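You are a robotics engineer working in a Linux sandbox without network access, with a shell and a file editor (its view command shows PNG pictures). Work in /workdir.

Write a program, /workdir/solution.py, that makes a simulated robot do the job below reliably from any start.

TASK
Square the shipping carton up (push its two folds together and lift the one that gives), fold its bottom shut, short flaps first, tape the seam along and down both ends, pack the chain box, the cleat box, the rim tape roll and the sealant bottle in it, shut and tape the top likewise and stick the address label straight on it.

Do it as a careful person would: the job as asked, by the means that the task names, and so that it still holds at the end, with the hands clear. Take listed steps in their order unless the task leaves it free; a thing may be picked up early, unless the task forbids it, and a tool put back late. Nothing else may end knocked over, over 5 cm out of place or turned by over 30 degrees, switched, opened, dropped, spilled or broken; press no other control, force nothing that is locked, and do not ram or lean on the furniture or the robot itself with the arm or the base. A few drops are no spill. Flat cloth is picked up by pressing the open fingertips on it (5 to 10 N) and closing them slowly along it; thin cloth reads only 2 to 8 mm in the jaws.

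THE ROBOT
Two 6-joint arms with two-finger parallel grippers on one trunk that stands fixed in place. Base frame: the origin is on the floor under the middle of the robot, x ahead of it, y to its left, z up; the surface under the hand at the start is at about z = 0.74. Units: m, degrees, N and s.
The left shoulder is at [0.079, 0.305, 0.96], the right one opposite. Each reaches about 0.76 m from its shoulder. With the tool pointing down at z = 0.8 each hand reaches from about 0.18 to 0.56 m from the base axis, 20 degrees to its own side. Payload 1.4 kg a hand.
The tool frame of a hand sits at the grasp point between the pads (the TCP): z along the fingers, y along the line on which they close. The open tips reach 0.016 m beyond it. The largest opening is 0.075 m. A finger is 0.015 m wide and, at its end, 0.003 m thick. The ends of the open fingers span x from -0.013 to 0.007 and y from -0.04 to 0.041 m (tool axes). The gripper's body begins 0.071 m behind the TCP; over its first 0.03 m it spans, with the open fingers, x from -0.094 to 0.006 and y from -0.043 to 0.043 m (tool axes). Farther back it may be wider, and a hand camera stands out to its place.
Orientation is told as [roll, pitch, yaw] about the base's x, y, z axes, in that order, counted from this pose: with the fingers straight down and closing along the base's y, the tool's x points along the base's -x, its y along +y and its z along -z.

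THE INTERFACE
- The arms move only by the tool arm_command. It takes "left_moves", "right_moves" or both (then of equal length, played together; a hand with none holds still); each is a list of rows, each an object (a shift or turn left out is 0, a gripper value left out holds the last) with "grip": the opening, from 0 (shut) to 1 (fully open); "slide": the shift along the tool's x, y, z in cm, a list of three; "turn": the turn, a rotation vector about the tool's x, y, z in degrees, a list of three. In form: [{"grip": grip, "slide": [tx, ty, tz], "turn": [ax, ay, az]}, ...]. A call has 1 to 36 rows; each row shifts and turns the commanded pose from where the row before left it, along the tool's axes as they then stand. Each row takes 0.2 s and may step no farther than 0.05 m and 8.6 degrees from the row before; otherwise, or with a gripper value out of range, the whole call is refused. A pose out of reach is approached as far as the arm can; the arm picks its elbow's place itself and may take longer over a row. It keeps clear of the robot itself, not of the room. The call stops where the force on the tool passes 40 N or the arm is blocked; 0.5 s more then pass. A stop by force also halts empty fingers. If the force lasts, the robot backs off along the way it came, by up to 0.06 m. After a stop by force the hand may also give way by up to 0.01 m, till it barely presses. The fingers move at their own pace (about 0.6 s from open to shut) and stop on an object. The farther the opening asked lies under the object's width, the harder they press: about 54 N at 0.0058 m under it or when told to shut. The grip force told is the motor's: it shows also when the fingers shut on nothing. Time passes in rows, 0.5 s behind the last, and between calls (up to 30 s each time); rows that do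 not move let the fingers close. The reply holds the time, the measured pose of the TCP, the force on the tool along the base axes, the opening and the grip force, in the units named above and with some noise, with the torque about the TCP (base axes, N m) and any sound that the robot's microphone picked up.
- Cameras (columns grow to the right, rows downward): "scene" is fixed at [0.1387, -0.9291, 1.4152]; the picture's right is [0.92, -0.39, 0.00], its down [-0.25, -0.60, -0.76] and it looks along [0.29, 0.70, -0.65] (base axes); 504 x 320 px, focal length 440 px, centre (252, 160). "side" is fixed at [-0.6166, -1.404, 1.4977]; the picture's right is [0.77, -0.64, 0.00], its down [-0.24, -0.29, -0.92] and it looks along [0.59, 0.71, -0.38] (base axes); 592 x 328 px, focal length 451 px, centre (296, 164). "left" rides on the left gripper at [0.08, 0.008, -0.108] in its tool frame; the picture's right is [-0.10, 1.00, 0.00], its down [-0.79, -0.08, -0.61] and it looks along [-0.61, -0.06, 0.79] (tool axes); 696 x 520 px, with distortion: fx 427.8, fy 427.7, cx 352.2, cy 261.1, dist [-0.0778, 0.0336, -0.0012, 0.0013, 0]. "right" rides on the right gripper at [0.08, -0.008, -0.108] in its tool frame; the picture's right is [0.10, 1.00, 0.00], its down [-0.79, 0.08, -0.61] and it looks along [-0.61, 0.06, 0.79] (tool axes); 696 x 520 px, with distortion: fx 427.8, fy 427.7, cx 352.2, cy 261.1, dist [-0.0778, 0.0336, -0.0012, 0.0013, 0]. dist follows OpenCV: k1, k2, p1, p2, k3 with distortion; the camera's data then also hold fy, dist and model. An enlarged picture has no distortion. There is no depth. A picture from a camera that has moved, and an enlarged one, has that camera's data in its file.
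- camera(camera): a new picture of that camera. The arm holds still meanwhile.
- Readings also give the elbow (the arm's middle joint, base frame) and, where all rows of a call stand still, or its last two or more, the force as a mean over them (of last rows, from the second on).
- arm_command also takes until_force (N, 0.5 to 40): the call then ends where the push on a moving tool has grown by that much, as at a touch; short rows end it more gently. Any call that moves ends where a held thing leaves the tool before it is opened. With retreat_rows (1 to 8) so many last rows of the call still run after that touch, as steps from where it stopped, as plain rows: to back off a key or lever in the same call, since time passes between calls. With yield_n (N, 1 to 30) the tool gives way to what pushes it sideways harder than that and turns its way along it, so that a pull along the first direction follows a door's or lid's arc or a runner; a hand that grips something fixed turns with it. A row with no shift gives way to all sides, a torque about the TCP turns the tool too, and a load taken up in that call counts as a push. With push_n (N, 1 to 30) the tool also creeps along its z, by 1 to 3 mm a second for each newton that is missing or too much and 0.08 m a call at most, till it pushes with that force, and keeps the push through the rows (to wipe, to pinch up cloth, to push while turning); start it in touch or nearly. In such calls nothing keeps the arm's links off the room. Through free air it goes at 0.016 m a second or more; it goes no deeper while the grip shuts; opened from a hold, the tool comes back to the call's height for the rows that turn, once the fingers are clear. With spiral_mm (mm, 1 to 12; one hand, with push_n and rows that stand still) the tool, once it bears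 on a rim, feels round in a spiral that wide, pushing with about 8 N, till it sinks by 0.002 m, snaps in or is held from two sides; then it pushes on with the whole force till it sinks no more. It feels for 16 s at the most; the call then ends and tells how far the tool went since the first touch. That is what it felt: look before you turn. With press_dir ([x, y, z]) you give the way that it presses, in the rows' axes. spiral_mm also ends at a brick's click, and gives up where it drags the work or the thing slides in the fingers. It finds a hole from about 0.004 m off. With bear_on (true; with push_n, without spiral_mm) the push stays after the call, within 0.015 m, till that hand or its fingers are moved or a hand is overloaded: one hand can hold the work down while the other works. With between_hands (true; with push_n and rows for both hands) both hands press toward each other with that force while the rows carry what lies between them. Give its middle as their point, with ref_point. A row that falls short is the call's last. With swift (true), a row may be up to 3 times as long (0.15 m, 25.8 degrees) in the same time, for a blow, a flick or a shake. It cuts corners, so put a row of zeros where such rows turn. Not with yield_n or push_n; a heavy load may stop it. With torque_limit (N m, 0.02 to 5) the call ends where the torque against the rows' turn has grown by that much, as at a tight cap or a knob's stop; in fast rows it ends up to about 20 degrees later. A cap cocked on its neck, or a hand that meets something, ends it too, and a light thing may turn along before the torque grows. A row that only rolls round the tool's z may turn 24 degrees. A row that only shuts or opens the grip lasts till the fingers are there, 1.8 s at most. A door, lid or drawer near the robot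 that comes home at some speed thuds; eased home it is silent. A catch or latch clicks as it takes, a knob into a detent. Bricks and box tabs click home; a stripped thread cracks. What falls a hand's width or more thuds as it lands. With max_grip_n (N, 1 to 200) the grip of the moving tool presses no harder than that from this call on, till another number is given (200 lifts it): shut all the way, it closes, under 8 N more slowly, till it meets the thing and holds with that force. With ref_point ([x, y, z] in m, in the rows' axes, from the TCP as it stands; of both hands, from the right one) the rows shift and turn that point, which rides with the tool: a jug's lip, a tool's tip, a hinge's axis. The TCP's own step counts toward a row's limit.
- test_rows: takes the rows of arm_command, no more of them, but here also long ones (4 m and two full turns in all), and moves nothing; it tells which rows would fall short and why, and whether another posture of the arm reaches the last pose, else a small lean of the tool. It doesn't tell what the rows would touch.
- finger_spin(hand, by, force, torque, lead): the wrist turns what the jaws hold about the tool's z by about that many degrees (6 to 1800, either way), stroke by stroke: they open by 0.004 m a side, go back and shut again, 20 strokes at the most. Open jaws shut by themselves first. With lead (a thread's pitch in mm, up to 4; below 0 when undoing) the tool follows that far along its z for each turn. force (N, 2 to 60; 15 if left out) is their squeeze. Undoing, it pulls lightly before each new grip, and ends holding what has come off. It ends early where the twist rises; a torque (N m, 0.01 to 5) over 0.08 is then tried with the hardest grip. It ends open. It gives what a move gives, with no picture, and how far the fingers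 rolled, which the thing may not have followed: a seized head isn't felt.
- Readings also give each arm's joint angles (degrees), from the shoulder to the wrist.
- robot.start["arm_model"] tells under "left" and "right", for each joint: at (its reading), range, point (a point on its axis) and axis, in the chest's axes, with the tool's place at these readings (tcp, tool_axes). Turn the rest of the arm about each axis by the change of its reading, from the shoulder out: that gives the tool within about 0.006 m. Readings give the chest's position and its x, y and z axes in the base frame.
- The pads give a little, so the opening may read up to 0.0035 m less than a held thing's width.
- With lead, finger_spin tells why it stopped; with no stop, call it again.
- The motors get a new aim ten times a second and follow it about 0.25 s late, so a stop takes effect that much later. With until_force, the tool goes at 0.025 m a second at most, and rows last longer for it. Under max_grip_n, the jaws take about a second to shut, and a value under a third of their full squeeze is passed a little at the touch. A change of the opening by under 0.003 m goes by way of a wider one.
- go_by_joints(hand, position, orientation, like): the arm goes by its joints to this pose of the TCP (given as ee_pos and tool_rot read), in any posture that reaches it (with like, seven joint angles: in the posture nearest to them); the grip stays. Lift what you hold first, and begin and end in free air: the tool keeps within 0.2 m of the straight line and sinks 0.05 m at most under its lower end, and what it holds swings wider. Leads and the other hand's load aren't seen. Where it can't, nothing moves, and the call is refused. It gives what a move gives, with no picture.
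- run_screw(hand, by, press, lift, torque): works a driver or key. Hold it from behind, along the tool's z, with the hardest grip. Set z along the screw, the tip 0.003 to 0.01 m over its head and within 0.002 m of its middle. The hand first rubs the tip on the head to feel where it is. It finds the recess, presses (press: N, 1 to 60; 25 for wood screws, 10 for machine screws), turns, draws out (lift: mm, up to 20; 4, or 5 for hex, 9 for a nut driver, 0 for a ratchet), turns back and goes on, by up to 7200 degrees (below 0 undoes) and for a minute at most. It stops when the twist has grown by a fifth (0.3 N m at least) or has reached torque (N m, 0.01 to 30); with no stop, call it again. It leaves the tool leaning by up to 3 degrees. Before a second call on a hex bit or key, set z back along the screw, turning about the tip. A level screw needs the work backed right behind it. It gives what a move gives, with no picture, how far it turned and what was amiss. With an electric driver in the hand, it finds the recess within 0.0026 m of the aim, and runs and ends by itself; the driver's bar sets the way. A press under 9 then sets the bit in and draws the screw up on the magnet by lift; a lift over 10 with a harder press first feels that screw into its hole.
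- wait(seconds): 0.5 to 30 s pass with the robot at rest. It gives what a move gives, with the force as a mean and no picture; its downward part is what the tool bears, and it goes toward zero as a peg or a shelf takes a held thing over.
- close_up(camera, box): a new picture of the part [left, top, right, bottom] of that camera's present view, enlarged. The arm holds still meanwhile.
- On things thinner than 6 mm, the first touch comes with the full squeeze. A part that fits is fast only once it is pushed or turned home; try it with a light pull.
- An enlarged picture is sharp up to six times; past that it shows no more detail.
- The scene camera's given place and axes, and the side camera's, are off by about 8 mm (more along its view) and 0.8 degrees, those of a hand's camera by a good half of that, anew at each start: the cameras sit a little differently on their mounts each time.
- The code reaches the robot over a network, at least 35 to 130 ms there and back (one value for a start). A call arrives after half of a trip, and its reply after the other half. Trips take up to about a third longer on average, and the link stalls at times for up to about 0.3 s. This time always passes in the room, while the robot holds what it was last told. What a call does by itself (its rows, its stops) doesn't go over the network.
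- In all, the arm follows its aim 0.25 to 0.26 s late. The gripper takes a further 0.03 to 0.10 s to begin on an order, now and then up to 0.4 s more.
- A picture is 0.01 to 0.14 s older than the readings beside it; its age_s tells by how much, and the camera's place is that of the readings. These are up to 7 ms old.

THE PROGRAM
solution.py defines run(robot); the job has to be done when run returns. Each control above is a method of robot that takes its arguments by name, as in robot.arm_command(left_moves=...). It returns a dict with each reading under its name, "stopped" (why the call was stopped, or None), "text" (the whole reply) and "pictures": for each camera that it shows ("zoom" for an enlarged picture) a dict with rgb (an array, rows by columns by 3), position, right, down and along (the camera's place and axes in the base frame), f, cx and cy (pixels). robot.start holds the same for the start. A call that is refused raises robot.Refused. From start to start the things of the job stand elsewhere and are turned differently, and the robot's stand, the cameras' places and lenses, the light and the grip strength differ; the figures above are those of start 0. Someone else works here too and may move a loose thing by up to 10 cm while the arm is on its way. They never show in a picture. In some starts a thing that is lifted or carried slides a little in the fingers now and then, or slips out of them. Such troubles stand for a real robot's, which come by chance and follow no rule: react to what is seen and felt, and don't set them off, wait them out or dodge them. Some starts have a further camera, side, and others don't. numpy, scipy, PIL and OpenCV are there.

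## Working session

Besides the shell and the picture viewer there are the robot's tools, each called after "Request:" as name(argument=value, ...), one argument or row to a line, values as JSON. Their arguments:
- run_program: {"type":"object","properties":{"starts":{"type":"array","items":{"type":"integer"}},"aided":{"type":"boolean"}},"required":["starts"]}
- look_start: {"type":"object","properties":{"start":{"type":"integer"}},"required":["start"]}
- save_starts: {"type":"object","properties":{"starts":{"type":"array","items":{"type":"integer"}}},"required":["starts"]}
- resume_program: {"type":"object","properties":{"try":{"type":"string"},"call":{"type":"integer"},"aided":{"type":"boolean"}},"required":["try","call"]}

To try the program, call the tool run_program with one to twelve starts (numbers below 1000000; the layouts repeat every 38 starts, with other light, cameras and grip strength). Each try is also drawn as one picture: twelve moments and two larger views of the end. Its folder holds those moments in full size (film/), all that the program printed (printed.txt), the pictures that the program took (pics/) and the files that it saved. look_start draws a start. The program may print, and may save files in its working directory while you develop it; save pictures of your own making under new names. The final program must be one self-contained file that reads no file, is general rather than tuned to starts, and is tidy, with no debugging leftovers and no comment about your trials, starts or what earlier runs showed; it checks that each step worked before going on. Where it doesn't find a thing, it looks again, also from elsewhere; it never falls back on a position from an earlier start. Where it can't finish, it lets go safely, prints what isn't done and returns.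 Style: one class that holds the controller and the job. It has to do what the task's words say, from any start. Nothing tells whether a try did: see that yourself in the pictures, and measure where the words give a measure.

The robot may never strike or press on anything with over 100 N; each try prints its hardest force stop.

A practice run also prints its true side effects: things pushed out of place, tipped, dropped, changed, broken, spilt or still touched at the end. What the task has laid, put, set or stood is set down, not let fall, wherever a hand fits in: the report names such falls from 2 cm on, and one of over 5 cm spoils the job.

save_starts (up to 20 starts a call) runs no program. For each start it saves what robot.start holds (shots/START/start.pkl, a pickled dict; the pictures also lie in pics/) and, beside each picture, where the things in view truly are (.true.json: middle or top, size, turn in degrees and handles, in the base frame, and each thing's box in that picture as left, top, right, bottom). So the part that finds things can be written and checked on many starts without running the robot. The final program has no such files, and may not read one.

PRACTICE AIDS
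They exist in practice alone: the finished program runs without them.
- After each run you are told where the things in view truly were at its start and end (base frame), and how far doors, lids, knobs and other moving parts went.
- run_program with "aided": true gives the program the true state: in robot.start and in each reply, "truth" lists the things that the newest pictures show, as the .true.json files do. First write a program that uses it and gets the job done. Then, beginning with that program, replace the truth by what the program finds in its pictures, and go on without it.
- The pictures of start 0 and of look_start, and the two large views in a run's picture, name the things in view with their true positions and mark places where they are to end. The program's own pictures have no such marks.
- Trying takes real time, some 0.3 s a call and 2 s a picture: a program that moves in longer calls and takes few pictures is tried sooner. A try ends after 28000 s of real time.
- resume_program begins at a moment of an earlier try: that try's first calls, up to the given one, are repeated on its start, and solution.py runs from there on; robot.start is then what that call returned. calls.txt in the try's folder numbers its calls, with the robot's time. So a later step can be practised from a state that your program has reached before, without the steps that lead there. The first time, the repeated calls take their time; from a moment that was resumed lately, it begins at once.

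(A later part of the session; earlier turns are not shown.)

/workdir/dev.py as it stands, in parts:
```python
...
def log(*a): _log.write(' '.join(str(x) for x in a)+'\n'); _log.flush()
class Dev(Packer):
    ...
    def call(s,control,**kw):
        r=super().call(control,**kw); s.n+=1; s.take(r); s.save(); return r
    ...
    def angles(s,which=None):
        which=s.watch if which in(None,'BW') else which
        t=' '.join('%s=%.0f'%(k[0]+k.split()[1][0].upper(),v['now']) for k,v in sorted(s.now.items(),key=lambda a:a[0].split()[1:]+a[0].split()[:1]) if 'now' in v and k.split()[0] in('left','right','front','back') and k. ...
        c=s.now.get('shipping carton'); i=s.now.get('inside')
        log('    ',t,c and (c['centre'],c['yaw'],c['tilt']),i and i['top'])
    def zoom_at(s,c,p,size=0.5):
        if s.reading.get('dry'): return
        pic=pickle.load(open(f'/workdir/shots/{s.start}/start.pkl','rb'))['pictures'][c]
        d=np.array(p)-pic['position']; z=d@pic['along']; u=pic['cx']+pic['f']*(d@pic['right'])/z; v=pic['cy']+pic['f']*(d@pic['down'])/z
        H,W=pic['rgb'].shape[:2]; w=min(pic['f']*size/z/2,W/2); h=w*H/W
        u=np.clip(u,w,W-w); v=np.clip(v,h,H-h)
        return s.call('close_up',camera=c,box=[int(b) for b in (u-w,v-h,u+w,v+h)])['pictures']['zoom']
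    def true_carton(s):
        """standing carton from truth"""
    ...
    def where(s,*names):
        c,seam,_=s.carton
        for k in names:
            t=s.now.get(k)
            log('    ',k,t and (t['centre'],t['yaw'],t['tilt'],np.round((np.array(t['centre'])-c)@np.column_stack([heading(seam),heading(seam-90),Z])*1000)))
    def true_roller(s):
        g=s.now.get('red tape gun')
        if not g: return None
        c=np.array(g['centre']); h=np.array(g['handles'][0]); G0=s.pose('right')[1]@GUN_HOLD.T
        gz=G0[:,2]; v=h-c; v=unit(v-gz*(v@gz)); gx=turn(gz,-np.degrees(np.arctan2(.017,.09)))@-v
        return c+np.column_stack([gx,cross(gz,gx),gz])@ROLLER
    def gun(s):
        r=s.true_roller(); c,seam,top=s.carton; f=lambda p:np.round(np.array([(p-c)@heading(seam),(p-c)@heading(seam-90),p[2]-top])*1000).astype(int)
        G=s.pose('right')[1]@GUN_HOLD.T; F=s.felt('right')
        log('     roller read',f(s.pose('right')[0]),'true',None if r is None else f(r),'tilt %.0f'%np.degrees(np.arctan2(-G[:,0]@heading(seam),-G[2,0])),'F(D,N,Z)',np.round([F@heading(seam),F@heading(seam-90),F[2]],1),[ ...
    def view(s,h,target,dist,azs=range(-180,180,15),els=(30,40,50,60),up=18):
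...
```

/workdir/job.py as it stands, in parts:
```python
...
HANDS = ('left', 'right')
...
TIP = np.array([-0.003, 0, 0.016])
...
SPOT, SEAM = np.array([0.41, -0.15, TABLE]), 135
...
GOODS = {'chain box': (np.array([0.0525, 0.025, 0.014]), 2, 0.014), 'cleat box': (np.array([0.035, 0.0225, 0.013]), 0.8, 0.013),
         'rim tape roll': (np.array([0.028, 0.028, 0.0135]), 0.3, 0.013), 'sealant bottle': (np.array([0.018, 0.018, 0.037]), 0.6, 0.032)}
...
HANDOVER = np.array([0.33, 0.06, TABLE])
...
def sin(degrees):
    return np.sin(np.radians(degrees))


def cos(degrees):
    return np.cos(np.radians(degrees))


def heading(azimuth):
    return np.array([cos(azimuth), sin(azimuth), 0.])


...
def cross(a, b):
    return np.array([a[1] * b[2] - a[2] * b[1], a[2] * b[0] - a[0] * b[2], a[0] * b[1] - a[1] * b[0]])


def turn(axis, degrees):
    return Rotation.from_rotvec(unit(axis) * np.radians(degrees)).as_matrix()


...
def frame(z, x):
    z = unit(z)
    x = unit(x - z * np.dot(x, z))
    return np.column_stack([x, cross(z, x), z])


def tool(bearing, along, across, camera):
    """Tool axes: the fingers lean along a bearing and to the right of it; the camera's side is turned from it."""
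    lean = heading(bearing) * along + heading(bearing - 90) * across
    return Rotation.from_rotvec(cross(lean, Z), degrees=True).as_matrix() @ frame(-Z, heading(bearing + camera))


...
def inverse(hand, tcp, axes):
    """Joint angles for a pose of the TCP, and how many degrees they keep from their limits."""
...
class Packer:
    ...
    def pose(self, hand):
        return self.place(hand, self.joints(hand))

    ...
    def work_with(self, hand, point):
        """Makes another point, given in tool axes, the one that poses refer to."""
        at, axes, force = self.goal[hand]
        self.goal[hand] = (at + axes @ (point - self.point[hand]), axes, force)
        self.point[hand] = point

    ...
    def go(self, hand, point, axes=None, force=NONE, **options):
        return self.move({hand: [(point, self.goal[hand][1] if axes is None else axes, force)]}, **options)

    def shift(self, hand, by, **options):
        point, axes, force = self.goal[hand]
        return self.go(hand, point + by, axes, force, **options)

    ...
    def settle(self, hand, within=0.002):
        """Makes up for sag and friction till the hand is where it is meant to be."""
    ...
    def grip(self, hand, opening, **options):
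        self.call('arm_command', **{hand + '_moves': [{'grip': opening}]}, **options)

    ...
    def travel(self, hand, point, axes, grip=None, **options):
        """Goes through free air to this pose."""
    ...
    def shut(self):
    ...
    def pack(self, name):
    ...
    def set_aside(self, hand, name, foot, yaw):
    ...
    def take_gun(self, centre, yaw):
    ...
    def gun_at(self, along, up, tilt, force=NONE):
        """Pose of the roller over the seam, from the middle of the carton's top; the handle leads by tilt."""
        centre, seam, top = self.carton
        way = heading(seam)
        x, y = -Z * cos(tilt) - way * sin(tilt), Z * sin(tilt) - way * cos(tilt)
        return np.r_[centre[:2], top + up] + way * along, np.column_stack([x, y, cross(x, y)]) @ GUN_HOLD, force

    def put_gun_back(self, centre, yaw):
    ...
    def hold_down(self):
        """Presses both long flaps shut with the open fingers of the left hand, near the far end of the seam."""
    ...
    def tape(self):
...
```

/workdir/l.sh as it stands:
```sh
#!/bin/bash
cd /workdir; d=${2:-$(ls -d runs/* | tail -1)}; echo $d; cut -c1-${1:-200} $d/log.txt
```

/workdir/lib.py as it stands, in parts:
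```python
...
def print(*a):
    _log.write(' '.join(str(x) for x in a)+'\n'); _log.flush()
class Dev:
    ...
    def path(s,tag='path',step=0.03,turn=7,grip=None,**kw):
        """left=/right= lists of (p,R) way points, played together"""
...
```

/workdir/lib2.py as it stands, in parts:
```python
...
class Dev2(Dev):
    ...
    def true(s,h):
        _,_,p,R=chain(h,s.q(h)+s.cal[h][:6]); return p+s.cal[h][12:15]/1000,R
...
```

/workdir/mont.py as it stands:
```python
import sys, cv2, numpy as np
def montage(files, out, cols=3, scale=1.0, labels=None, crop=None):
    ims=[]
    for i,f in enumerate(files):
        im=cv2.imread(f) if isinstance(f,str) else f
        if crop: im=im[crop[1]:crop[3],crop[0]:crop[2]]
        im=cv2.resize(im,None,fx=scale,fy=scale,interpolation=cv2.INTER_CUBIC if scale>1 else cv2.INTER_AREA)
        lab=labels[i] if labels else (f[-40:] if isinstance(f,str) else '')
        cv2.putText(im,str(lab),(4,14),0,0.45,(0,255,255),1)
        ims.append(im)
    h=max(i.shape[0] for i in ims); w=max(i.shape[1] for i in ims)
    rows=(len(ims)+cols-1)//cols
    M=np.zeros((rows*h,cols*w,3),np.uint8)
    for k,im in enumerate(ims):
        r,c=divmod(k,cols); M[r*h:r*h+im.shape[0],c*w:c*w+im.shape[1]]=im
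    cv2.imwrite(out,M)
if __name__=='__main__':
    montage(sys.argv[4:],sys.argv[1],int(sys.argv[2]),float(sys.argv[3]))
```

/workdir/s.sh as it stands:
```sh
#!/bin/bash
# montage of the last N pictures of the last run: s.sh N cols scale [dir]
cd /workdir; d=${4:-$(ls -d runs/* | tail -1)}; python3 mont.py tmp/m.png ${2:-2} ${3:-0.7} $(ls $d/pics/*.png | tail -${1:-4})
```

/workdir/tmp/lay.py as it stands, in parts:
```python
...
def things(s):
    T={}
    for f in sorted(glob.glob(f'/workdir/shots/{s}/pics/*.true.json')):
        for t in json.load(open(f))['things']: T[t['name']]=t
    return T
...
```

Request:
resume_program(
  try="059_start37",
  call=384,
  aided=true,
)

```text
start 37: the program crashed; ended at 733 s after 1 calls; force stops 0; side effects: chain box was let fall 3 cm into its place; cleat box was let fall 3 cm into its place; picture: runs/060_start37/film.png
truly, at the start (base frame, m): shipping carton middle [0.515, -0.165, 0.742], turned -90.0 degrees; chain box middle [0.539, 0.225, 0.754], turned -13.0 degrees; shipping carton inside top [0.468, -0.165, 0.818], turned -90.0 degrees; cleat box middle [0.376, 0.013, 0.753], turned -174.0 degrees; rim tape roll middle [0.598, -0.029, 0.753], turned -8.0 degrees; sealant bottle middle [0.329, 0.147, 0.777], turned -115.0 degrees; address label middle [0.59, 0.11, 0.815], turned -90.0 degrees; shipping carton front bottom flap middle [0.424, -0.165, 0.742], turned to 0.0 degrees (shut 90.0, open 0.0); shipping carton left bottom flap middle [0.428, -0.135, 0.748], turned to 0.0 degrees (shut 90.0, open 0.0); shipping carton back bottom flap middle [0.424, -0.315, 0.751], turned to 0.0 degrees (shut 90.0, open 0.0); shipping carton right bottom flap middle [0.428, -0.345,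 0.744], turned to -0.0 degrees (shut 90.0, open 0.0); shipping carton left wall middle [0.515, -0.135, 0.748], turned to 2.0 degrees (shut 90.0, open 0.0); shipping carton back wall middle [0.515, -0.315, 0.751], turned to 178.0 degrees (shut 90.0, open 0.0); shipping carton right wall middle [0.515, -0.345, 0.744], turned to 2.0 degrees (shut 90.0, open 0.0); pad pin middle [0.465, 0.348, 0.766], turned 14.0 degrees; shipping carton left top flap middle [0.602, -0.135, 0.748], turned to 0.0 degrees (shut 90.0, open 0.0)
truly, at the end (base frame, m): shipping carton middle [0.48, -0.125, 0.795], turned -47.0 degrees; chain box middle [0.415, -0.135, 0.761], turned 122.0 degrees; shipping carton inside top [0.424, -0.177, 0.748], turned -47.0 degrees; cleat box middle [0.471, -0.215, 0.76], turned 128.0 degrees; rim tape roll middle [0.372, -0.171, 0.761], turned 17.0 degrees; sealant bottle middle [0.458, 0.022, 0.777], turned -101.0 degrees; address label middle [0.59, 0.11, 0.815], turned -90.0 degrees; shipping carton left wall middle [0.353, -0.101, 0.795], turned to 87.4 degrees (shut 90.0, open 0.0); shipping carton left top flap middle [0.354, -0.102, 0.882], turned to 1.4 degrees (shut 90.0, open 0.0); shipping carton left bottom flap middle [0.381, -0.128, 0.745], turned to 89.7 degrees (shut 90.0, open 0.0); shipping carton front top flap middle [0.479, -0.125, 0.886], turned to 1.7 degrees (shut 90.0, open 0.0); shipping carton front bottom flap middle [0.452, -0.151, 0.742], turned to 90.0 degrees (shut 90.0, open 0.0); shipping carton back bottom flap middle [0.4, -0.208, 0.742], turned to 90.0 degrees (shut 90.0, open 0.0); shipping carton back wall middle [0.373, -0.234, 0.795], turned to 92.6 degrees (shut 90.0, open 0.0); shipping carton back top flap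 middle [0.373, -0.234, 0.886], turned to 0.8 degrees (shut 90.0, open 0.0); shipping carton right top flap middle [0.5, -0.257, 0.882], turned to -0.0 degrees (shut 90.0, open 0.0)
truly, parts that move: shipping carton front bottom flap turns from 90 (shut) to 0 (open) degrees: 0 at the start, 0 to 90.2 on the way, 90 at the end; shipping carton left bottom flap turns from 90 (shut) to 0 (open) degrees: 0 at the start, 0 to 89.9 on the way, 89.7 at the end; shipping carton back bottom flap turns from 90 (shut) to 0 (open) degrees: 0 at the start, 0 to 90.1 on the way, 90 at the end; shipping carton right bottom flap turns from 90 (shut) to 0 (open) degrees: -0 at the start, -0 to 89.9 on the way, 89.7 at the end; shipping carton left wall turns from 90 (shut) to 0 (open) degrees: 2 at the start, 2 to 87.4 on the way, 87.4 at the end; shipping carton back wall turns from 90 (shut) to 0 (open) degrees: 178 at the start, 92.6 to 178 on the way, 92.6 at the end; shipping carton right wall turns from 90 (shut) to 0 (open) degrees: 2 at the start, 2 to 87.4 on the way, 87.4 at the end; shipping carton left top flap turns from 90 (shut) to 0 (open) degrees: 0 at the start, -0.8 to 10.9 on the way, 1.4 at the end
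Traceback (most recent call last):
  File "solution.py", line 8, in run
    p,R=d.pose('right'); d.work_with('right',d.point['right']+R.T@(d.true_roller()-p))
                                                                   ~~~~~~~~~~~~~~~^~
TypeError: unsupported operand type(s) for -: 'NoneType' and 'float'
```

```bash
cd /workdir; ./l.sh 170; ls runs/060_start37/pics | tail -12
```

```text
runs/060_start37
resumed 778.0 732.3
     roller read [-86 -76  93] true None tilt 90 F(D,N,Z) [-202.2  -74.6 -158.1] []
450_scene.json
450_scene.png
```

```bash
cd /workdir; cat > solution.py <<'E'
import sys; sys.path.insert(0,'/workdir')
from dev import *
import job
def run(robot):
    d=Dev(robot,37,('057_start37',289)); d.quiet=True; d.watch=''; d.angles=Dev.nothing
    rest={'right':(np.array([.05,-.58,.98]),tool(-90,0,0,180)),'left':(np.array([.3,.36,.98]),tool(0,0,0,180))}
    name='sealant bottle'
    d.travel('right',*rest['right'])
    d.set_aside('left',name,HANDOVER,325); d.travel('left',*rest['left']); d.where(name)
    d.call('camera',camera='scene'); d.things[name]=(np.array(d.truth[name]['centre']),turn(Z,d.truth[name]['yaw']),GOODS[name][0])
    d.pack(name); d.where(name); d.true_carton()
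    d.shut(); d.true_carton()
    d.take_gun(np.array([.509,-.576,.769]),10); d.hold_down()
    d.travel('right',*d.gun_at(-.145,-.05,15)[:2]); d.call('camera',camera='scene'); d.gun()
    del d.angles; d.watch='T'; d.quiet=False
    p,R=d.pose('right'); d.work_with('right',d.point['right']+R.T@(d.true_roller()-p))
    d.tape(); d.angles(); d.quiet=True
    d.travel('left',*rest['left'])
    d.put_gun_back(np.array([.509,-.576,.769]),10); d.travel('right',*rest['right'])
    c=d.carton[0]; D=heading(d.carton[1])
    d.zoom_at('scene',c+Z*.08,.3); d.angles()
    d.zoom_at('scene',np.array([.76,-.24,.87]),.3)
    d.view('left',c+D*.105+Z*.08,.25,range(-90,0,10),(45,55,65))
    d.view('left',np.array([.57,.11,.815]),.2,range(-60,0,10),(45,55,65))
    d.view('left',np.array([.55,.11,.815]),.2,range(-90,-50,10),(65,75,80))
E
cat >> dev.py <<'E'
    @staticmethod
    def nothing(*a): pass
E
```

```text
(no output)
```

Request:
resume_program(
  try="057_start37",
  call=289,
  aided=true,
)

```text
start 37: the program ran to its end; ended at 840 s after 119 calls; force stops 0; side effects: chain box was let fall 3 cm into its place; cleat box was let fall 3 cm into its place; picture: runs/061_start37/film.png
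truly, at the start (base frame, m): shipping carton middle [0.515, -0.165, 0.742], turned -90.0 degrees; chain box middle [0.539, 0.225, 0.754], turned -13.0 degrees; shipping carton inside top [0.468, -0.165, 0.818], turned -90.0 degrees; cleat box middle [0.376, 0.013, 0.753], turned -174.0 degrees; rim tape roll middle [0.598, -0.029, 0.753], turned -8.0 degrees; sealant bottle middle [0.329, 0.147, 0.777], turned -115.0 degrees; address label middle [0.59, 0.11, 0.815], turned -90.0 degrees; shipping carton front bottom flap middle [0.424, -0.165, 0.742], turned to 0.0 degrees (shut 90.0, open 0.0); shipping carton left bottom flap middle [0.428, -0.135, 0.748], turned to 0.0 degrees (shut 90.0, open 0.0); shipping carton back bottom flap middle [0.424, -0.315, 0.751], turned to 0.0 degrees (shut 90.0, open 0.0); shipping carton right bottom flap middle [0.428, -0.345, 0.744], turned to -0.0 degrees (shut 90.0, open 0.0); shipping carton left wall middle [0.515, -0.135, 0.748], turned to 2.0 degrees (shut 90.0, open 0.0); shipping carton back wall middle [0.515, -0.315, 0.751], turned to 178.0 degrees (shut 90.0, open 0.0); shipping carton right wall middle [0.515, -0.345, 0.744], turned to 2.0 degrees (shut 90.0, open 0.0); pad pin middle [0.465, 0.348, 0.766], turned 14.0 degrees; shipping carton left top flap middle [0.602, -0.135, 0.748], turned to 0.0 degrees (shut 90.0, open 0.0)
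truly, at the end (base frame, m): shipping carton middle [0.458, -0.102, 0.795], turned -48.0 degrees; sealant bottle middle [0.376, -0.195, 0.78], turned 151.0 degrees; address label middle [0.59, 0.11, 0.815], turned -90.0 degrees; label feeder middle [0.616, 0.11, 0.777], turned -90.0 degrees; pin board middle [0.5, 0.345, 0.754], turned -90.0 degrees; shipping carton front top flap middle [0.43, -0.127, 0.848], turned to 90.3 degrees (shut 90.0, open 0.0); shipping carton left top flap middle [0.359, -0.104, 0.843], turned to 92.4 degrees (shut 90.0, open 0.0); shipping carton left wall middle [0.332, -0.077, 0.795], turned to 87.4 degrees (shut 90.0, open 0.0); shipping carton front bottom flap middle [0.43, -0.127, 0.742], turned to 90.0 degrees (shut 90.0, open 0.0); shipping carton back top flap middle [0.378, -0.184, 0.848], turned to 90.2 degrees (shut 90.0, open 0.0); shipping carton right top flap middle [0.449, -0.208, 0.843], turned to 91.8 degrees (shut 90.0, open 0.0); shipping carton right wall middle [0.476, -0.235, 0.795], turned to 87.4 degrees (shut 90.0, open 0.0); shipping carton back wall middle [0.35, -0.21, 0.795], turned to 92.6 degrees (shut 90.0, open 0.0); brake leaflet middle [0.779, 0.48, 0.873], turned -90.0 degrees
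truly, parts that move: shipping carton front bottom flap turns from 90 (shut) to 0 (open) degrees: 0 at the start, 0 to 90.2 on the way, 90 at the end; shipping carton left bottom flap turns from 90 (shut) to 0 (open) degrees: 0 at the start, 0 to 89.9 on the way, 89.7 at the end; shipping carton back bottom flap turns from 90 (shut) to 0 (open) degrees: 0 at the start, 0 to 90.1 on the way, 90 at the end; shipping carton right bottom flap turns from 90 (shut) to 0 (open) degrees: -0 at the start, -0 to 89.9 on the way, 89.7 at the end; shipping carton left wall turns from 90 (shut) to 0 (open) degrees: 2 at the start, 2 to 87.4 on the way, 87.4 at the end; shipping carton back wall turns from 90 (shut) to 0 (open) degrees: 178 at the start, 92.6 to 178 on the way, 92.6 at the end; shipping carton right wall turns from 90 (shut) to 0 (open) degrees: 2 at the start, 2 to 87.4 on the way, 87.4 at the end; shipping carton left top flap turns from 90 (shut) to 0 (open) degrees: 0 at the start, -0.8 to 153.1 on the way, 92.4 at the end
```

```bash
cd /workdir; ./l.sh 170; ls runs/061_start37/pics | tail -12
```

```text
runs/061_start37
resumed 559.3 558.5
   !! margin 8 right [-94  11  89  80  90  -4]
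   !! margin 8 left [-13   1  99  80  90 -13]
     sealant bottle ([0.331, 0.059, 0.777], -99.0, 0, array([206.,  93.,  37.]))
   !! margin 8 right [-92  11  88  80  89  -3]
   !! margin 3 right [ 22  22  76  85  91 -19]
   !! margin 6 right [ 22  22  79  82  91 -19]
   !! margin 3 right [ 22  22  76  85  91 -19]
     sealant bottle ([0.376, -0.195, 0.781], 151.0, 0, array([-11., -47.,  41.]))
carton [ 0.404 -0.156  0.795] 132.0 0.8480000000000001
carton [ 0.404 -0.156  0.795] 132.0 0.8480000000000001
     roller read [-146   -1  -48] true [-145   -3  -56] tilt 15 F(D,N,Z) [-0.2  0.7 -1.2] []
[379 764s] roll:607 |r [0.48 -0.241 0.799] e[-3 3 1] a1 F[-2 3 0] w22 // heard: rip
[382 774s] roll:607 |r [0.425 -0.186 0.86 ] e[1 -8 -2] a1 F[-1 0 -4] w22 // heard: rip
[383 778s] tape:616 |l [0.32 -0.063 0.887] e[0 0 -3] a0 F[-1 0 1] w53
[384 782s] tape:619 |l [0.533 -0.068 0.905] e[0 -2 3] a1 F[0 0 0] w0
[385 789s] roll:607 |r [0.335 -0.084 0.858] e[-2 -2 -4] a0 F[1 0 -5] w22 // heard: rip, rip, rip, rip
[386 790s] tape:621 |l [0.458 -0.133 0.879] e[-1 0 -3] a1 F[0 1 1] w0
[387 793s] tape:622 |l [0.457 -0.134 0.85 ] e[-2 -1 -2] a1 F[0 0 -11] w0
[388 798s] roll:607 |r [0.322 -0.067 0.801] e[0 -2 3] a1 F[4 -2 -2] w22 // heard: rip
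[389 800s] roll:607 |r [0.324 -0.053 0.807] e[2 13 9] a2 F[3 -2 -3] w22 // heard: snap
[390 804s] roll:607 |r [0.291 -0.03 0.818] e[0 0 0] a0 F[0 0 0] w22
[391 806s] tape:627 |l [0.458 -0.135 0.897] e[-1 -2 -5] a1 F[0 1 1] w0
     bT=90 fT=90 lT=92 rT=92 ([0.458, -0.102, 0.795], -48.0, 90) None
   !! margin 8 left [-13   1  99  80  90 -13]
   !! margin 8 right [-39  37  85  45  66 110]
   !! margin 8 right [-94  11  89  80  90  -4]
      ([0.458, -0.102, 0.795], -48.0, 90) None
view 60.12232071710106 (-70, 55, 180)
view 72.02443711892924 (-30, 55, 220)
view 61.78321200285625 (-60, 65, 200)
444_scene.json
444_scene.png
468_zoom.json
468_zoom.png
469_zoom.json
469_zoom.png
471_left.json
471_left.png
473_left.json
473_left.png
475_left.json
475_left.png
```

```bash
cd /workdir; d=runs/061_start37/pics; python3 mont.py tmp/m.png 2 0.9 $d/468_zoom.png $d/469_zoom.png $d/471_left.png $d/473_left.png $d/475_left.png; tail -12 runs/061_start37/calls.txt
```

```text
397 824.5 s arm_command
398 826.5 s arm_command
399 827.7 s arm_command
400 830.9 s arm_command
401 831.0 s close_up
402 831.0 s close_up
403 835.9 s arm_command
404 836.0 s camera
405 838.0 s arm_command
406 838.1 s camera
407 839.9 s arm_command
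408 840.0 s camera
```

View /workdir/tmp/m.png

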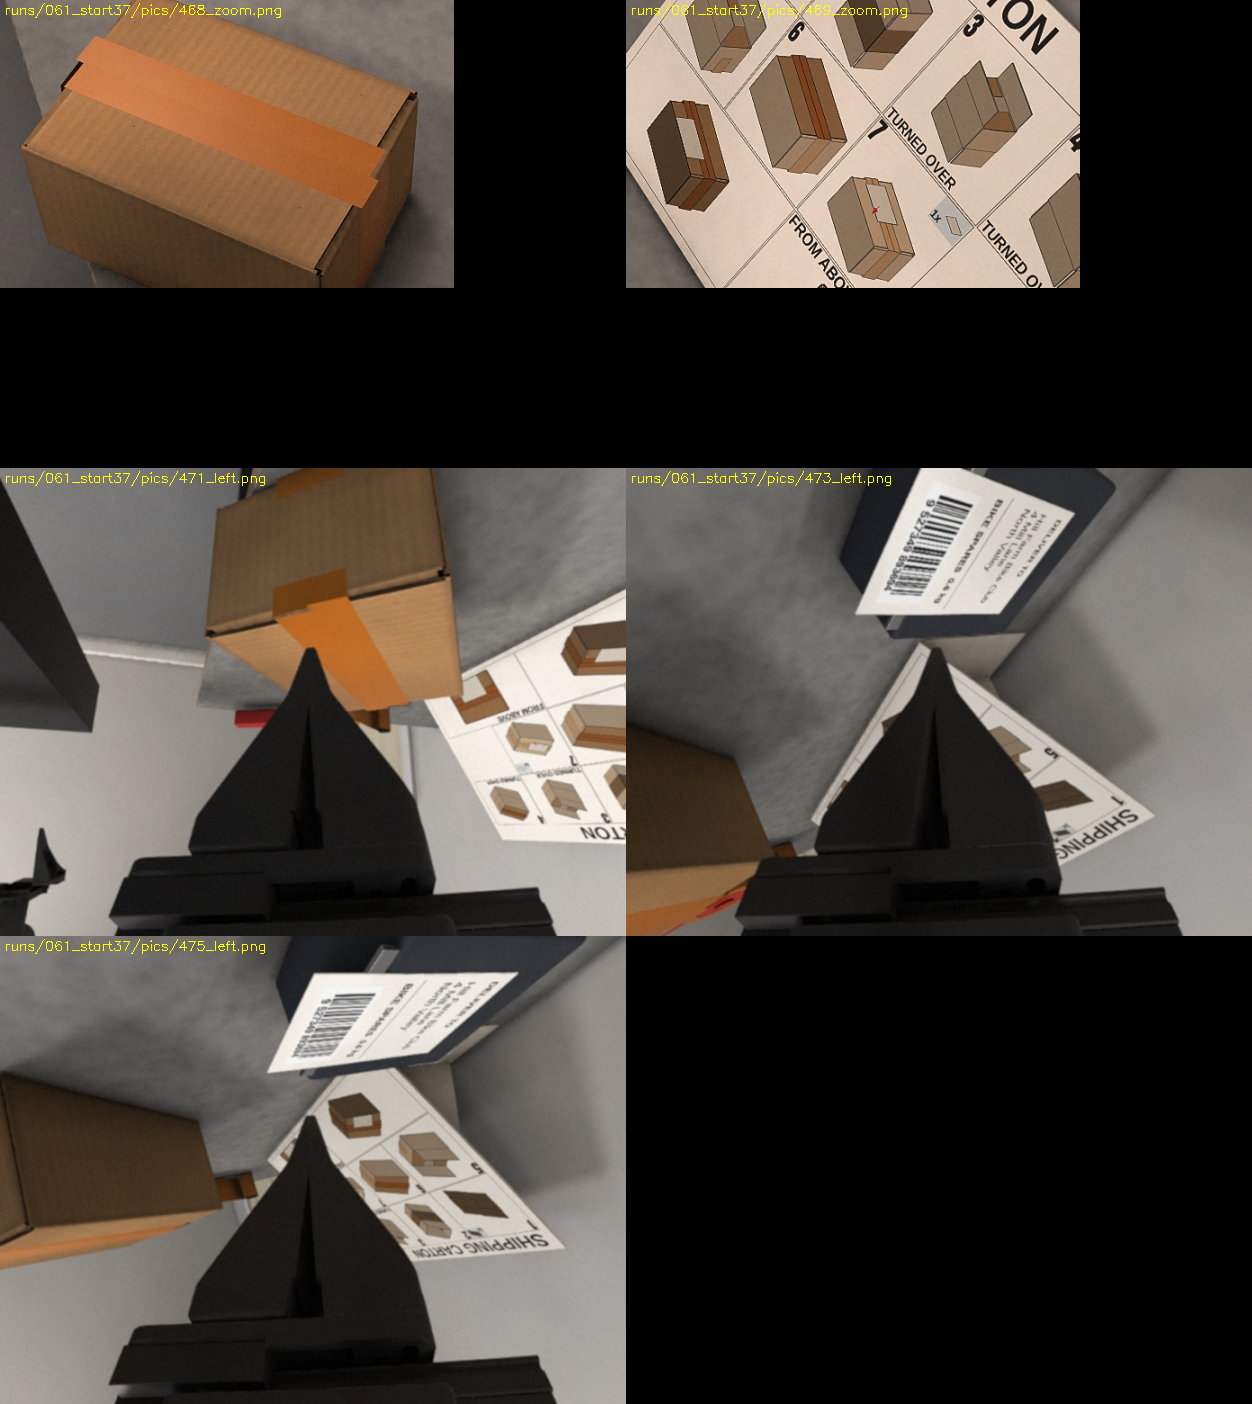

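```bash
cd /workdir; python3 mont.py tmp/m.png 3 0.6 runs/004_start0/pics/00[1-6]_zoom.png runs/003_start0/pics/00[1-6]_zoom.png
```

```text
(no output)
```

View /workdir/tmp/m.png

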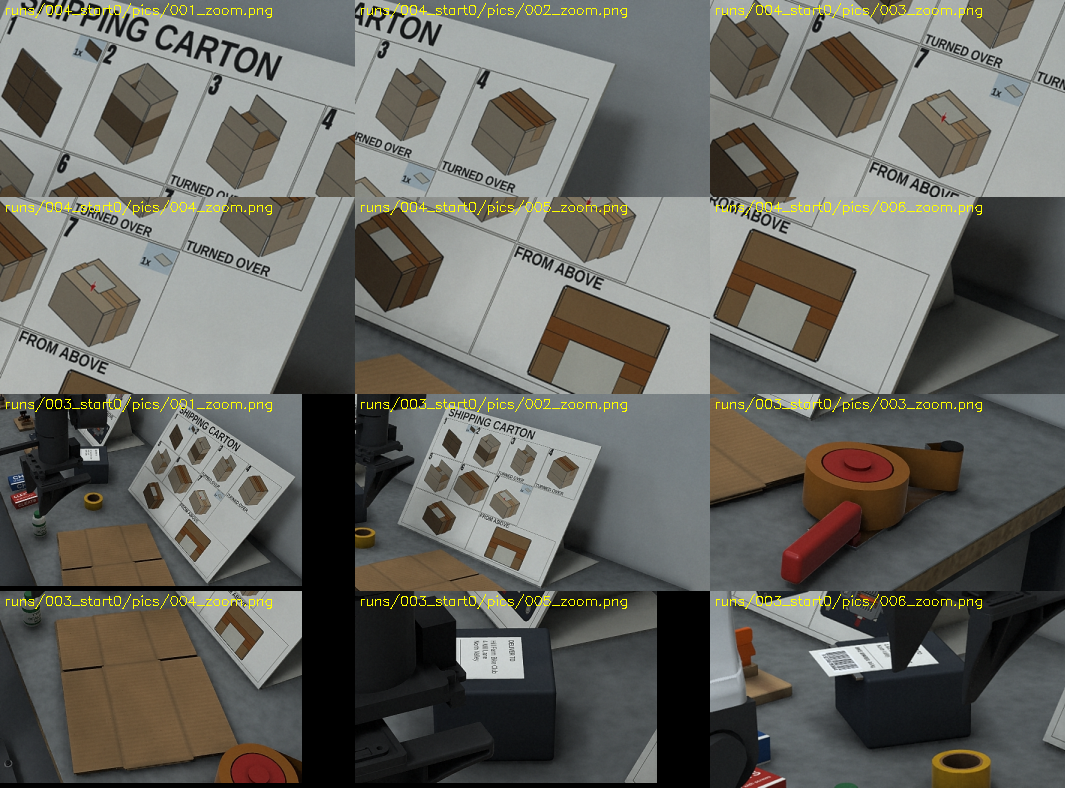

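```bash
cd /workdir; python3 - <<'E'
import cv2,numpy as np
a=cv2.imread('runs/004_start0/pics/006_zoom.png'); b=cv2.imread('runs/004_start0/pics/004_zoom.png'); print(a.shape)
a=cv2.resize(a[30:300,0:290],None,fx=2.6,fy=2.6,interpolation=cv2.INTER_CUBIC); b=cv2.resize(b[60:270,50:260],(702,702),interpolation=cv2.INTER_CUBIC)
cv2.imwrite('tmp/m.png',np.hstack([a,b]))
E
```

```text
(328, 592, 3)
```

View /workdir/tmp/m.png

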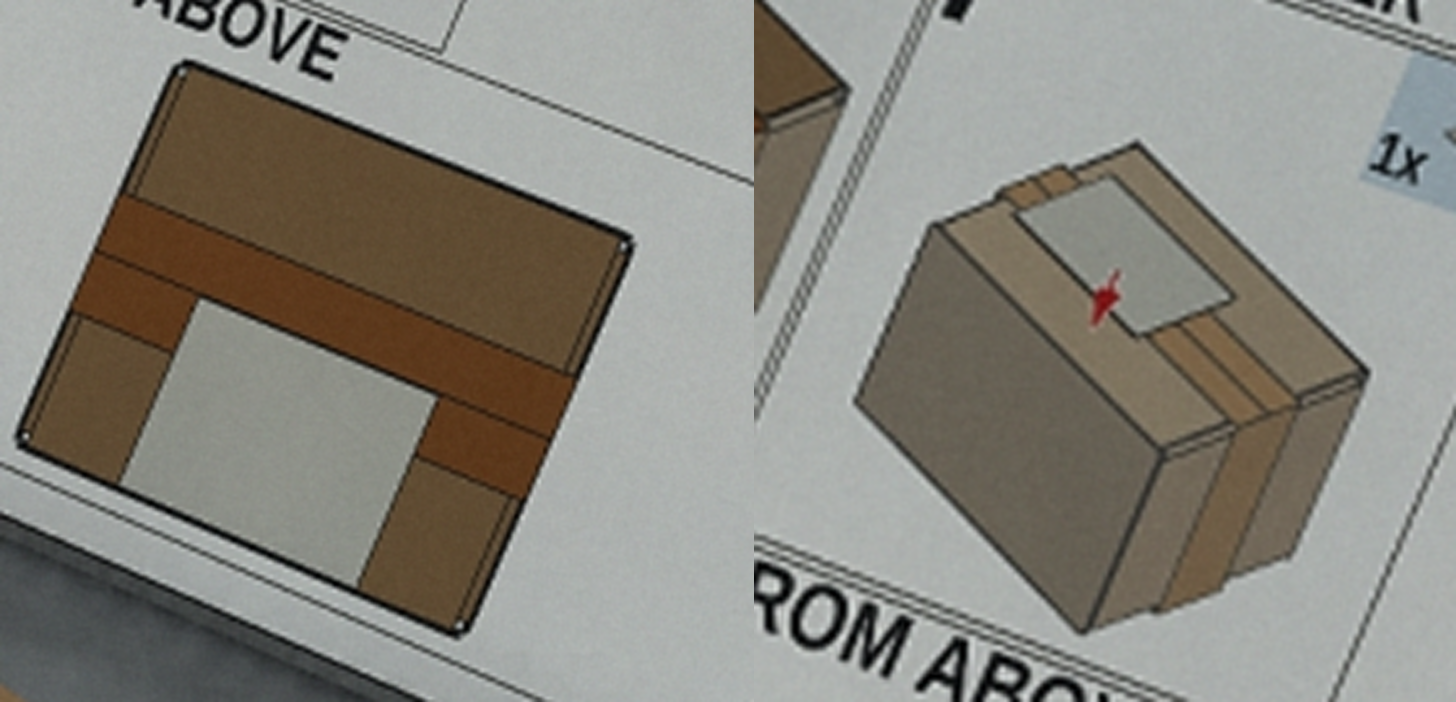

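```bash
cd /workdir; cat tmp/lay.py | head -30; cat > tmp/lab.py <<'E'
import sys; sys.path.insert(0,'/workdir'); sys.path.insert(0,'/workdir/tmp')
from job import *
import json,glob
def things(st):
    T={}
    for f in glob.glob(f'/workdir/shots/{st}/pics/*.true.json'):
        j=json.load(open(f)); 
        for t in (j['things'] if isinstance(j,dict) else j): T[t['name']]=t
    return T
def pose(tip,A,p,phi,flip):
    z=A*cos(p)-Z*sin(p); y=A*sin(p)+Z*cos(p); z=turn(y,phi)@z
    R=frame(z,cross(y,z)*flip); return tip-R@TIP,R
if __name__=='__main__':
  D=heading(135); N=heading(45)
  for st in range(38):
    T=things(st); t=T.get('address label')
    if not t: print(st,'none'); continue
    L=np.array(t['centre']); A=heading(t['yaw']+90); out=[]
    for h in HANDS:
        best=(-99,)
        for p in (35,45):
            for phi in range(-75,76,15):
                for flip in (1,-1):
                    m1=min(inverse(h,*pose(L-A*a+Z*u,A,p,phi,flip))[1] for a,u in((.043,0),(.08,.03),(.12,.1)))
                    for s in (1,-1):
                        m2=min(inverse(h,*pose(SPOT+Z*(.112+u)+N*.036+D*s*a,-D*s,p,phi,flip))[1] for a,u in((.043,0),(.09,.03),(.03,.08)))
                        best=max(best,(round(min(m1,m2,15)-abs(phi)/30-(p-35)/10),p,phi,flip,s,round(m1),round(m2)))
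        out.append(best)
    print(st,L[:2],t['yaw'],*out)
E
python3 tmp/lab.py
```

```text
import json,glob,numpy as np,cv2
def things(s):
    T={}
    for f in sorted(glob.glob(f'/workdir/shots/{s}/pics/*.true.json')):
        for t in json.load(open(f))['things']: T[t['name']]=t
    return T
if __name__=='__main__':
  ims=[]
  for s in range(38):
    T=things(s); im=np.full((150,310,3),255,np.uint8); k=230
    px=lambda p:(int((0.5-p[1])*k),int((0.8-p[0])*k))
    def rect(c,sz,yaw,col):
        a=np.radians(yaw); u=np.array([np.cos(a),np.sin(a)]); v=np.array([-u[1],u[0]]); c=np.array(c[:2])
        cv2.polylines(im,[np.array([px(c+u*sz[0]/2*i+v*sz[1]/2*j) for i,j in((1,1),(1,-1),(-1,-1),(-1,1))])],True,col,1)
    for n,t in T.items():
        if 'size' not in t or 'centre' not in t: continue
        col={'chain box':(255,0,0),'cleat box':(0,0,255),'rim tape roll':(0,200,230),'sealant bottle':(0,160,0),'address label':(200,0,200),'red tape gun':(0,0,150)}.get(n,(120,120,120))
        if n=='shipping carton':
            a=np.radians(t['yaw']); rect(np.array(t['centre'][:2])+.075*np.array([np.cos(a),np.sin(a)]),(.36,.256),t['yaw'],(0,100,180))
        else: rect(t['centre'],t['size'],t.get('yaw',0),col)
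    rect((.41,-.12),(.216,.156),135,(0,0,0)); cv2.putText(im,str(s),(2,12),0,.45,(0,0,0)); cv2.rectangle(im,(0,0),(309,149),(200,200,200))
    ims.append(im)
  ims+=[ims[0]*0+255]*2
  cv2.imwrite('/workdir/tmp/m.png',np.vstack([np.hstack(ims[i:i+5]) for i in range(0,40,5)]))
0 [0.527 0.068] -111.0 (15, 35, 0, 1, 1, 30, 34) (14, 45, 15, -1, 1, 29, 42)
1 [0.602 0.159] -106.0 (15, 35, 0, 1, 1, 30, 34) (14, 35, 45, -1, 1, 43, 29)
2 [0.54 0.21] -90.0 (15, 35, 0, 1, 1, 27, 34) (14, 35, 45, -1, 1, 54, 29)
3 [0.637 0.163] -114.0 (15, 35, 0, 1, 1, 21, 34) (14, 35, 45, -1, 1, 17, 29)
4 [ 0.558 -0.011] -94.0 (15, 35, 0, 1, 1, 48, 34) (14, 45, 15, -1, 1, 61, 42)
5 [0.524 0.183] -114.0 (15, 35, 0, 1, 1, 18, 34) (14, 35, 45, -1, 1, 42, 29)
6 [0.557 0.165] -118.0 (15, 35, 0, 1, 1, 18, 34) (14, 35, 45, -1, 1, 34, 29)
7 [ 0.593 -0.004] -89.0 (15, 35, 0, 1, 1, 47, 34) (14, 45, 15, -1, 1, 54, 42)
8 [0.715 0.129] -83.0 (15, 35, 0, 1, 1, 44, 34) (14, 35, 45, -1, 1, 15, 29)
9 [0.541 0.026] -76.0 (15, 35, 0, 1, 1, 37, 34) (14, 45, 15, -1, 1, 47, 42)
10 [0.54 0.11] -90.0 (15, 35, 0, 1, 1, 43, 34) (14, 45, 15, -1, 1, 49, 42)
11 [0.506 0.151] -89.0 (15, 35, 0, 1, 1, 32, 34) (14, 45, 15, -1, 1, 43, 42)
12 [0.478 0.15 ] -118.0 (15, 35, 0, -1, 1, 17, 29) (14, 35, 45, -1, 1, 44, 29)
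13 [0.492 0.196] -104.0 (14, 45, 15, 1, 1, 27, 41) (14, 35, 45, -1, 1, 58, 29)
14 [0.595 0.156] -88.0 (15, 35, 0, 1, 1, 46, 34) (14, 35, 45, -1, 1, 51, 29)
15 [0.69  0.113] -87.0 (15, 35, 0, 1, 1, 47, 34) (14, 35, 45, -1, 1, 35, 29)
16 [0.639 0.088] -62.0 (15, 35, 0, 1, 1, 22, 34) (14, 45, 15, -1, 1, 33, 42)
17 [0.597 0.064] -74.0 (15, 35, 0, 1, 1, 39, 34) (14, 45, 15, -1, 1, 45, 42)
18 [0.648 0.07 ] -96.0 (15, 35, 0, 1, 1, 44, 34) (14, 45, 15, -1, 1, 20, 42)
19 [0.658 0.   ] -94.0 (15, 35, 0, 1, 1, 47, 34) (14, 45, 15, -1, 1, 44, 42)
20 [0.628 0.12 ] -66.0 (15, 35, 0, 1, 1, 39, 34) (14, 45, 15, -1, 1, 38, 42)
21 [0.59 0.06] -90.0 (15, 35, 0, 1, 1, 51, 34) (14, 45, 15, -1, 1, 52, 42)
22 [0.415 0.194] -75.0 (15, 35, 0, 1, 1, 28, 34) (14, 45, 15, -1, 1, 59, 42)
23 [0.54 0.16] -90.0 (15, 35, 0, 1, 1, 34, 34) (14, 45, 15, -1, 1, 29, 42)
24 [0.526 0.061] -95.0 (15, 35, 0, 1, 1, 45, 34) (14, 45, 15, -1, 1, 57, 42)
25 [0.548 0.072] -82.0 (15, 35, 0, 1, 1, 42, 34) (14, 45, 15, -1, 1, 55, 42)
26 [0.59 0.21] -90.0 (15, 35, 0, 1, 1, 36, 34) (14, 35, 45, -1, 1, 40, 29)
27 [0.722 0.013] -83.0 (14, 35, -15, 1, 1, 30, 30) (14, 45, 15, -1, 1, 19, 42)
28 [0.525 0.09 ] -78.0 (15, 35, 0, 1, 1, 39, 34) (14, 45, 15, -1, 1, 54, 42)
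29 [0.705 0.097] -58.0 (14, 35, -15, 1, 1, 23, 30) (14, 35, 30, -1, 1, 20, 33)
30 [0.625 0.093] -106.0 (15, 35, 0, 1, 1, 35, 34) (14, 35, 45, -1, 1, 56, 29)
31 [0.62  0.003] -86.0 (15, 35, 0, 1, 1, 46, 34) (14, 45, 15, -1, 1, 50, 42)
32 [0.564 0.171] -74.0 (15, 35, 0, 1, 1, 43, 34) (14, 45, 15, -1, 1, 37, 42)
33 [0.473 0.157] -101.0 (15, 35, 0, 1, 1, 16, 34) (14, 45, 15, -1, 1, 18, 42)
34 [0.501 0.145] -87.0 (15, 35, 0, 1, 1, 34, 34) (14, 45, 15, -1, 1, 49, 42)
35 [0.632 0.059] -79.0 (15, 35, 0, 1, 1, 44, 34) (14, 45, 15, -1, 1, 47, 42)
36 [0.59 0.21] -90.0 (15, 35, 0, 1, 1, 36, 34) (14, 35, 45, -1, 1, 40, 29)
37 [0.59 0.11] -90.0 (15, 35, 0, 1, 1, 49, 34) (14, 45, 15, -1, 1, 35, 42)
```

```bash
cd /workdir; cat > solution.py <<'E'
import sys; sys.path.insert(0,'/workdir')
from dev import *
import job
def pose(tip,A,p,flip=1):
    z=A*cos(p)-Z*sin(p); y=A*sin(p)+Z*cos(p)
    return tip,frame(z,cross(y,z)*flip)
def run(robot):
    d=Dev(robot,37,('061_start37',408)); d.quiet=False
    d.call('camera',camera='scene'); d.angles('T')
    L=np.array([.59,.11,.815]); A=heading(0)
    def see(tag,p,size=.22):
        d.zoom_at('scene',p,size); t=d.now.get('address label'); log(tag,t and {k:v for k,v in t.items() if k not in('name','box')})
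    tip,R=pose(L-A*.042,A,35)
    d.travel('left',tip-A*.04+Z*.005,R,grip=.4); d.settle('left'); d.shift('left',A*.025-Z*.005,step=.008); d.settle('left'); d.shift('left',A*.015,step=.005)
    see('open',tip); d.grip('left',0); see('shut',tip)
    d.go('left',tip+Z*.01-A*.003,step=.004); see('up1',tip)
    d.go('left',tip+Z*.04-A*.01,step=.006); see('up4',tip+A*.03)
    d.go('left',tip+Z*.09-A*.02,step=.01); see('up9',tip+A*.03+Z*.05,.3)
    c,seam,top=d.carton; D=heading(seam); N=heading(seam-90)
    tip,R=pose(np.r_[c[:2],top+.003]+N*.036+D*.042,-D,35)
    d.travel('left',tip+Z*.1,R); see('over',tip+Z*.05-D*.04,.3)
E
```

```text
(no output)
```

Request:
resume_program(
  try="061_start37",
  call=408,
  aided=true,
)

```text
start 37: the program ran to its end; ended at 853 s after 16 calls; force stops 0; side effects: pk label is still touched; chain box was let fall 3 cm into its place; cleat box was let fall 3 cm into its place; picture: runs/062_start37/film.png
truly, at the start (base frame, m): shipping carton middle [0.515, -0.165, 0.742], turned -90.0 degrees; chain box middle [0.539, 0.225, 0.754], turned -13.0 degrees; shipping carton inside top [0.468, -0.165, 0.818], turned -90.0 degrees; cleat box middle [0.376, 0.013, 0.753], turned -174.0 degrees; rim tape roll middle [0.598, -0.029, 0.753], turned -8.0 degrees; sealant bottle middle [0.329, 0.147, 0.777], turned -115.0 degrees; address label middle [0.59, 0.11, 0.815], turned -90.0 degrees; shipping carton front bottom flap middle [0.424, -0.165, 0.742], turned to 0.0 degrees (shut 90.0, open 0.0); shipping carton left bottom flap middle [0.428, -0.135, 0.748], turned to 0.0 degrees (shut 90.0, open 0.0); shipping carton back bottom flap middle [0.424, -0.315, 0.751], turned to 0.0 degrees (shut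 90.0, open 0.0); shipping carton right bottom flap middle [0.428, -0.345, 0.744], turned to -0.0 degrees (shut 90.0, open 0.0); shipping carton left wall middle [0.515, -0.135, 0.748], turned to 2.0 degrees (shut 90.0, open 0.0); shipping carton back wall middle [0.515, -0.315, 0.751], turned to 178.0 degrees (shut 90.0, open 0.0); shipping carton right wall middle [0.515, -0.345, 0.744], turned to 2.0 degrees (shut 90.0, open 0.0); pad pin middle [0.465, 0.348, 0.766], turned 14.0 degrees; shipping carton left top flap middle [0.602, -0.135, 0.748], turned to 0.0 degrees (shut 90.0, open 0.0)
truly, at the end (base frame, m): shipping carton middle [0.458, -0.102, 0.795], turned -48.0 degrees; sealant bottle middle [0.376, -0.195, 0.78], turned 151.0 degrees; address label middle [0.423, -0.124, 0.916], turned -138.0 degrees; shipping carton left top flap middle [0.359, -0.104, 0.843], turned to 92.4 degrees (shut 90.0, open 0.0); shipping carton front top flap middle [0.43, -0.127, 0.848], turned to 90.3 degrees (shut 90.0, open 0.0); shipping carton back top flap middle [0.378, -0.184, 0.848], turned to 90.2 degrees (shut 90.0, open 0.0); shipping carton right top flap middle [0.449, -0.208, 0.843], turned to 91.8 degrees (shut 90.0, open 0.0); shipping carton left wall middle [0.332, -0.077, 0.795], turned to 87.4 degrees (shut 90.0, open 0.0); shipping carton back wall middle [0.35, -0.21, 0.795], turned to 92.6 degrees (shut 90.0, open 0.0); shipping carton front bottom flap middle [0.43, -0.127, 0.742], turned to 90.0 degrees (shut 90.0, open 0.0); shipping carton right wall middle [0.476, -0.235, 0.795], turned to 87.4 degrees (shut 90.0, open 0.0); label feeder middle [0.616, 0.11, 0.777], turned -90.0 degrees; carton leaflet middle [0.779, -0.24, 0.873], turned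 -90.0 degrees
truly, parts that move: shipping carton front bottom flap turns from 90 (shut) to 0 (open) degrees: 0 at the start, 0 to 90.2 on the way, 90 at the end; shipping carton left bottom flap turns from 90 (shut) to 0 (open) degrees: 0 at the start, 0 to 89.9 on the way, 89.7 at the end; shipping carton back bottom flap turns from 90 (shut) to 0 (open) degrees: 0 at the start, 0 to 90.1 on the way, 90 at the end; shipping carton right bottom flap turns from 90 (shut) to 0 (open) degrees: -0 at the start, -0 to 89.9 on the way, 89.7 at the end; shipping carton left wall turns from 90 (shut) to 0 (open) degrees: 2 at the start, 2 to 87.4 on the way, 87.4 at the end; shipping carton back wall turns from 90 (shut) to 0 (open) degrees: 178 at the start, 92.6 to 178 on the way, 92.6 at the end; shipping carton right wall turns from 90 (shut) to 0 (open) degrees: 2 at the start, 2 to 87.4 on the way, 87.4 at the end; shipping carton left top flap turns from 90 (shut) to 0 (open) degrees: 0 at the start, -0.8 to 153.1 on the way, 92.4 at the end
```

```bash
cd /workdir; ./l.sh 200; ./s.sh 6 3 0.9
```

```text
runs/062_start37
resumed 839.9 839.5
     bT=90 fT=90 lT=92 rT=92 ([0.458, -0.102, 0.795], -48.0, 90) None
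[410 842s] run:14 |l [0.509 0.107 0.822] e[1 -3 2] a0 F[1 0 0] w30
[411 843s] run:14 |l [0.508 0.109 0.82 ] e[0 -1 0] a0 F[1 0 -1] w30
[412 844s] run:14 |l [0.532 0.11 0.814] e[-1 0 -1] a0 F[1 0 -1] w30
[413 846s] run:14 |l [0.547 0.11 0.814] e[-1 0 -1] a0 F[1 0 -1] w30
open {'centre': [0.59, 0.11, 0.815], 'size': [0.076, 0.114, 0.0], 'yaw': -90.0, 'tilt': 0, 'foot_top_z': [0.814, 0.816]}
shut {'centre': [0.593, 0.11, 0.826], 'size': [0.076, 0.114, 0.0], 'yaw': -90.0, 'tilt': 0, 'foot_top_z': [0.815, 0.837]}
[417 848s] run:16 |l [0.548 0.106 0.827] e[3 -4 2] a1 F[0 0 -2] w0
up1 {'centre': [0.591, 0.108, 0.826], 'size': [0.076, 0.114, 0.0], 'yaw': -91.0, 'tilt': 1, 'foot_top_z': [0.815, 0.838]}
[419 850s] run:17 |l [0.539 0.108 0.854] e[1 -2 -1] a1 F[-1 0 0] w0
up4 {'centre': [0.58, 0.11, 0.84], 'size': [0.076, 0.114, 0.0], 'yaw': -91.0, 'tilt': 25, 'foot_top_z': [0.815, 0.864]}
[421 851s] run:18 |l [0.528 0.109 0.902] e[0 -1 -3] a1 F[-1 0 0] w0
up9 {'centre': [0.558, 0.11, 0.872], 'size': [0.076, 0.114, 0.0], 'yaw': -91.0, 'tilt': 46, 'foot_top_z': [0.832, 0.912]}
[423 853s] run:21 |l [0.402 -0.102 0.949] e[-1 -1 -2] a0 F[0 0 0] w0
over {'centre': [0.423, -0.124, 0.916], 'size': [0.076, 0.114, 0.0], 'yaw': -138.0, 'tilt': 47, 'foot_top_z': [0.876, 0.956]}
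```

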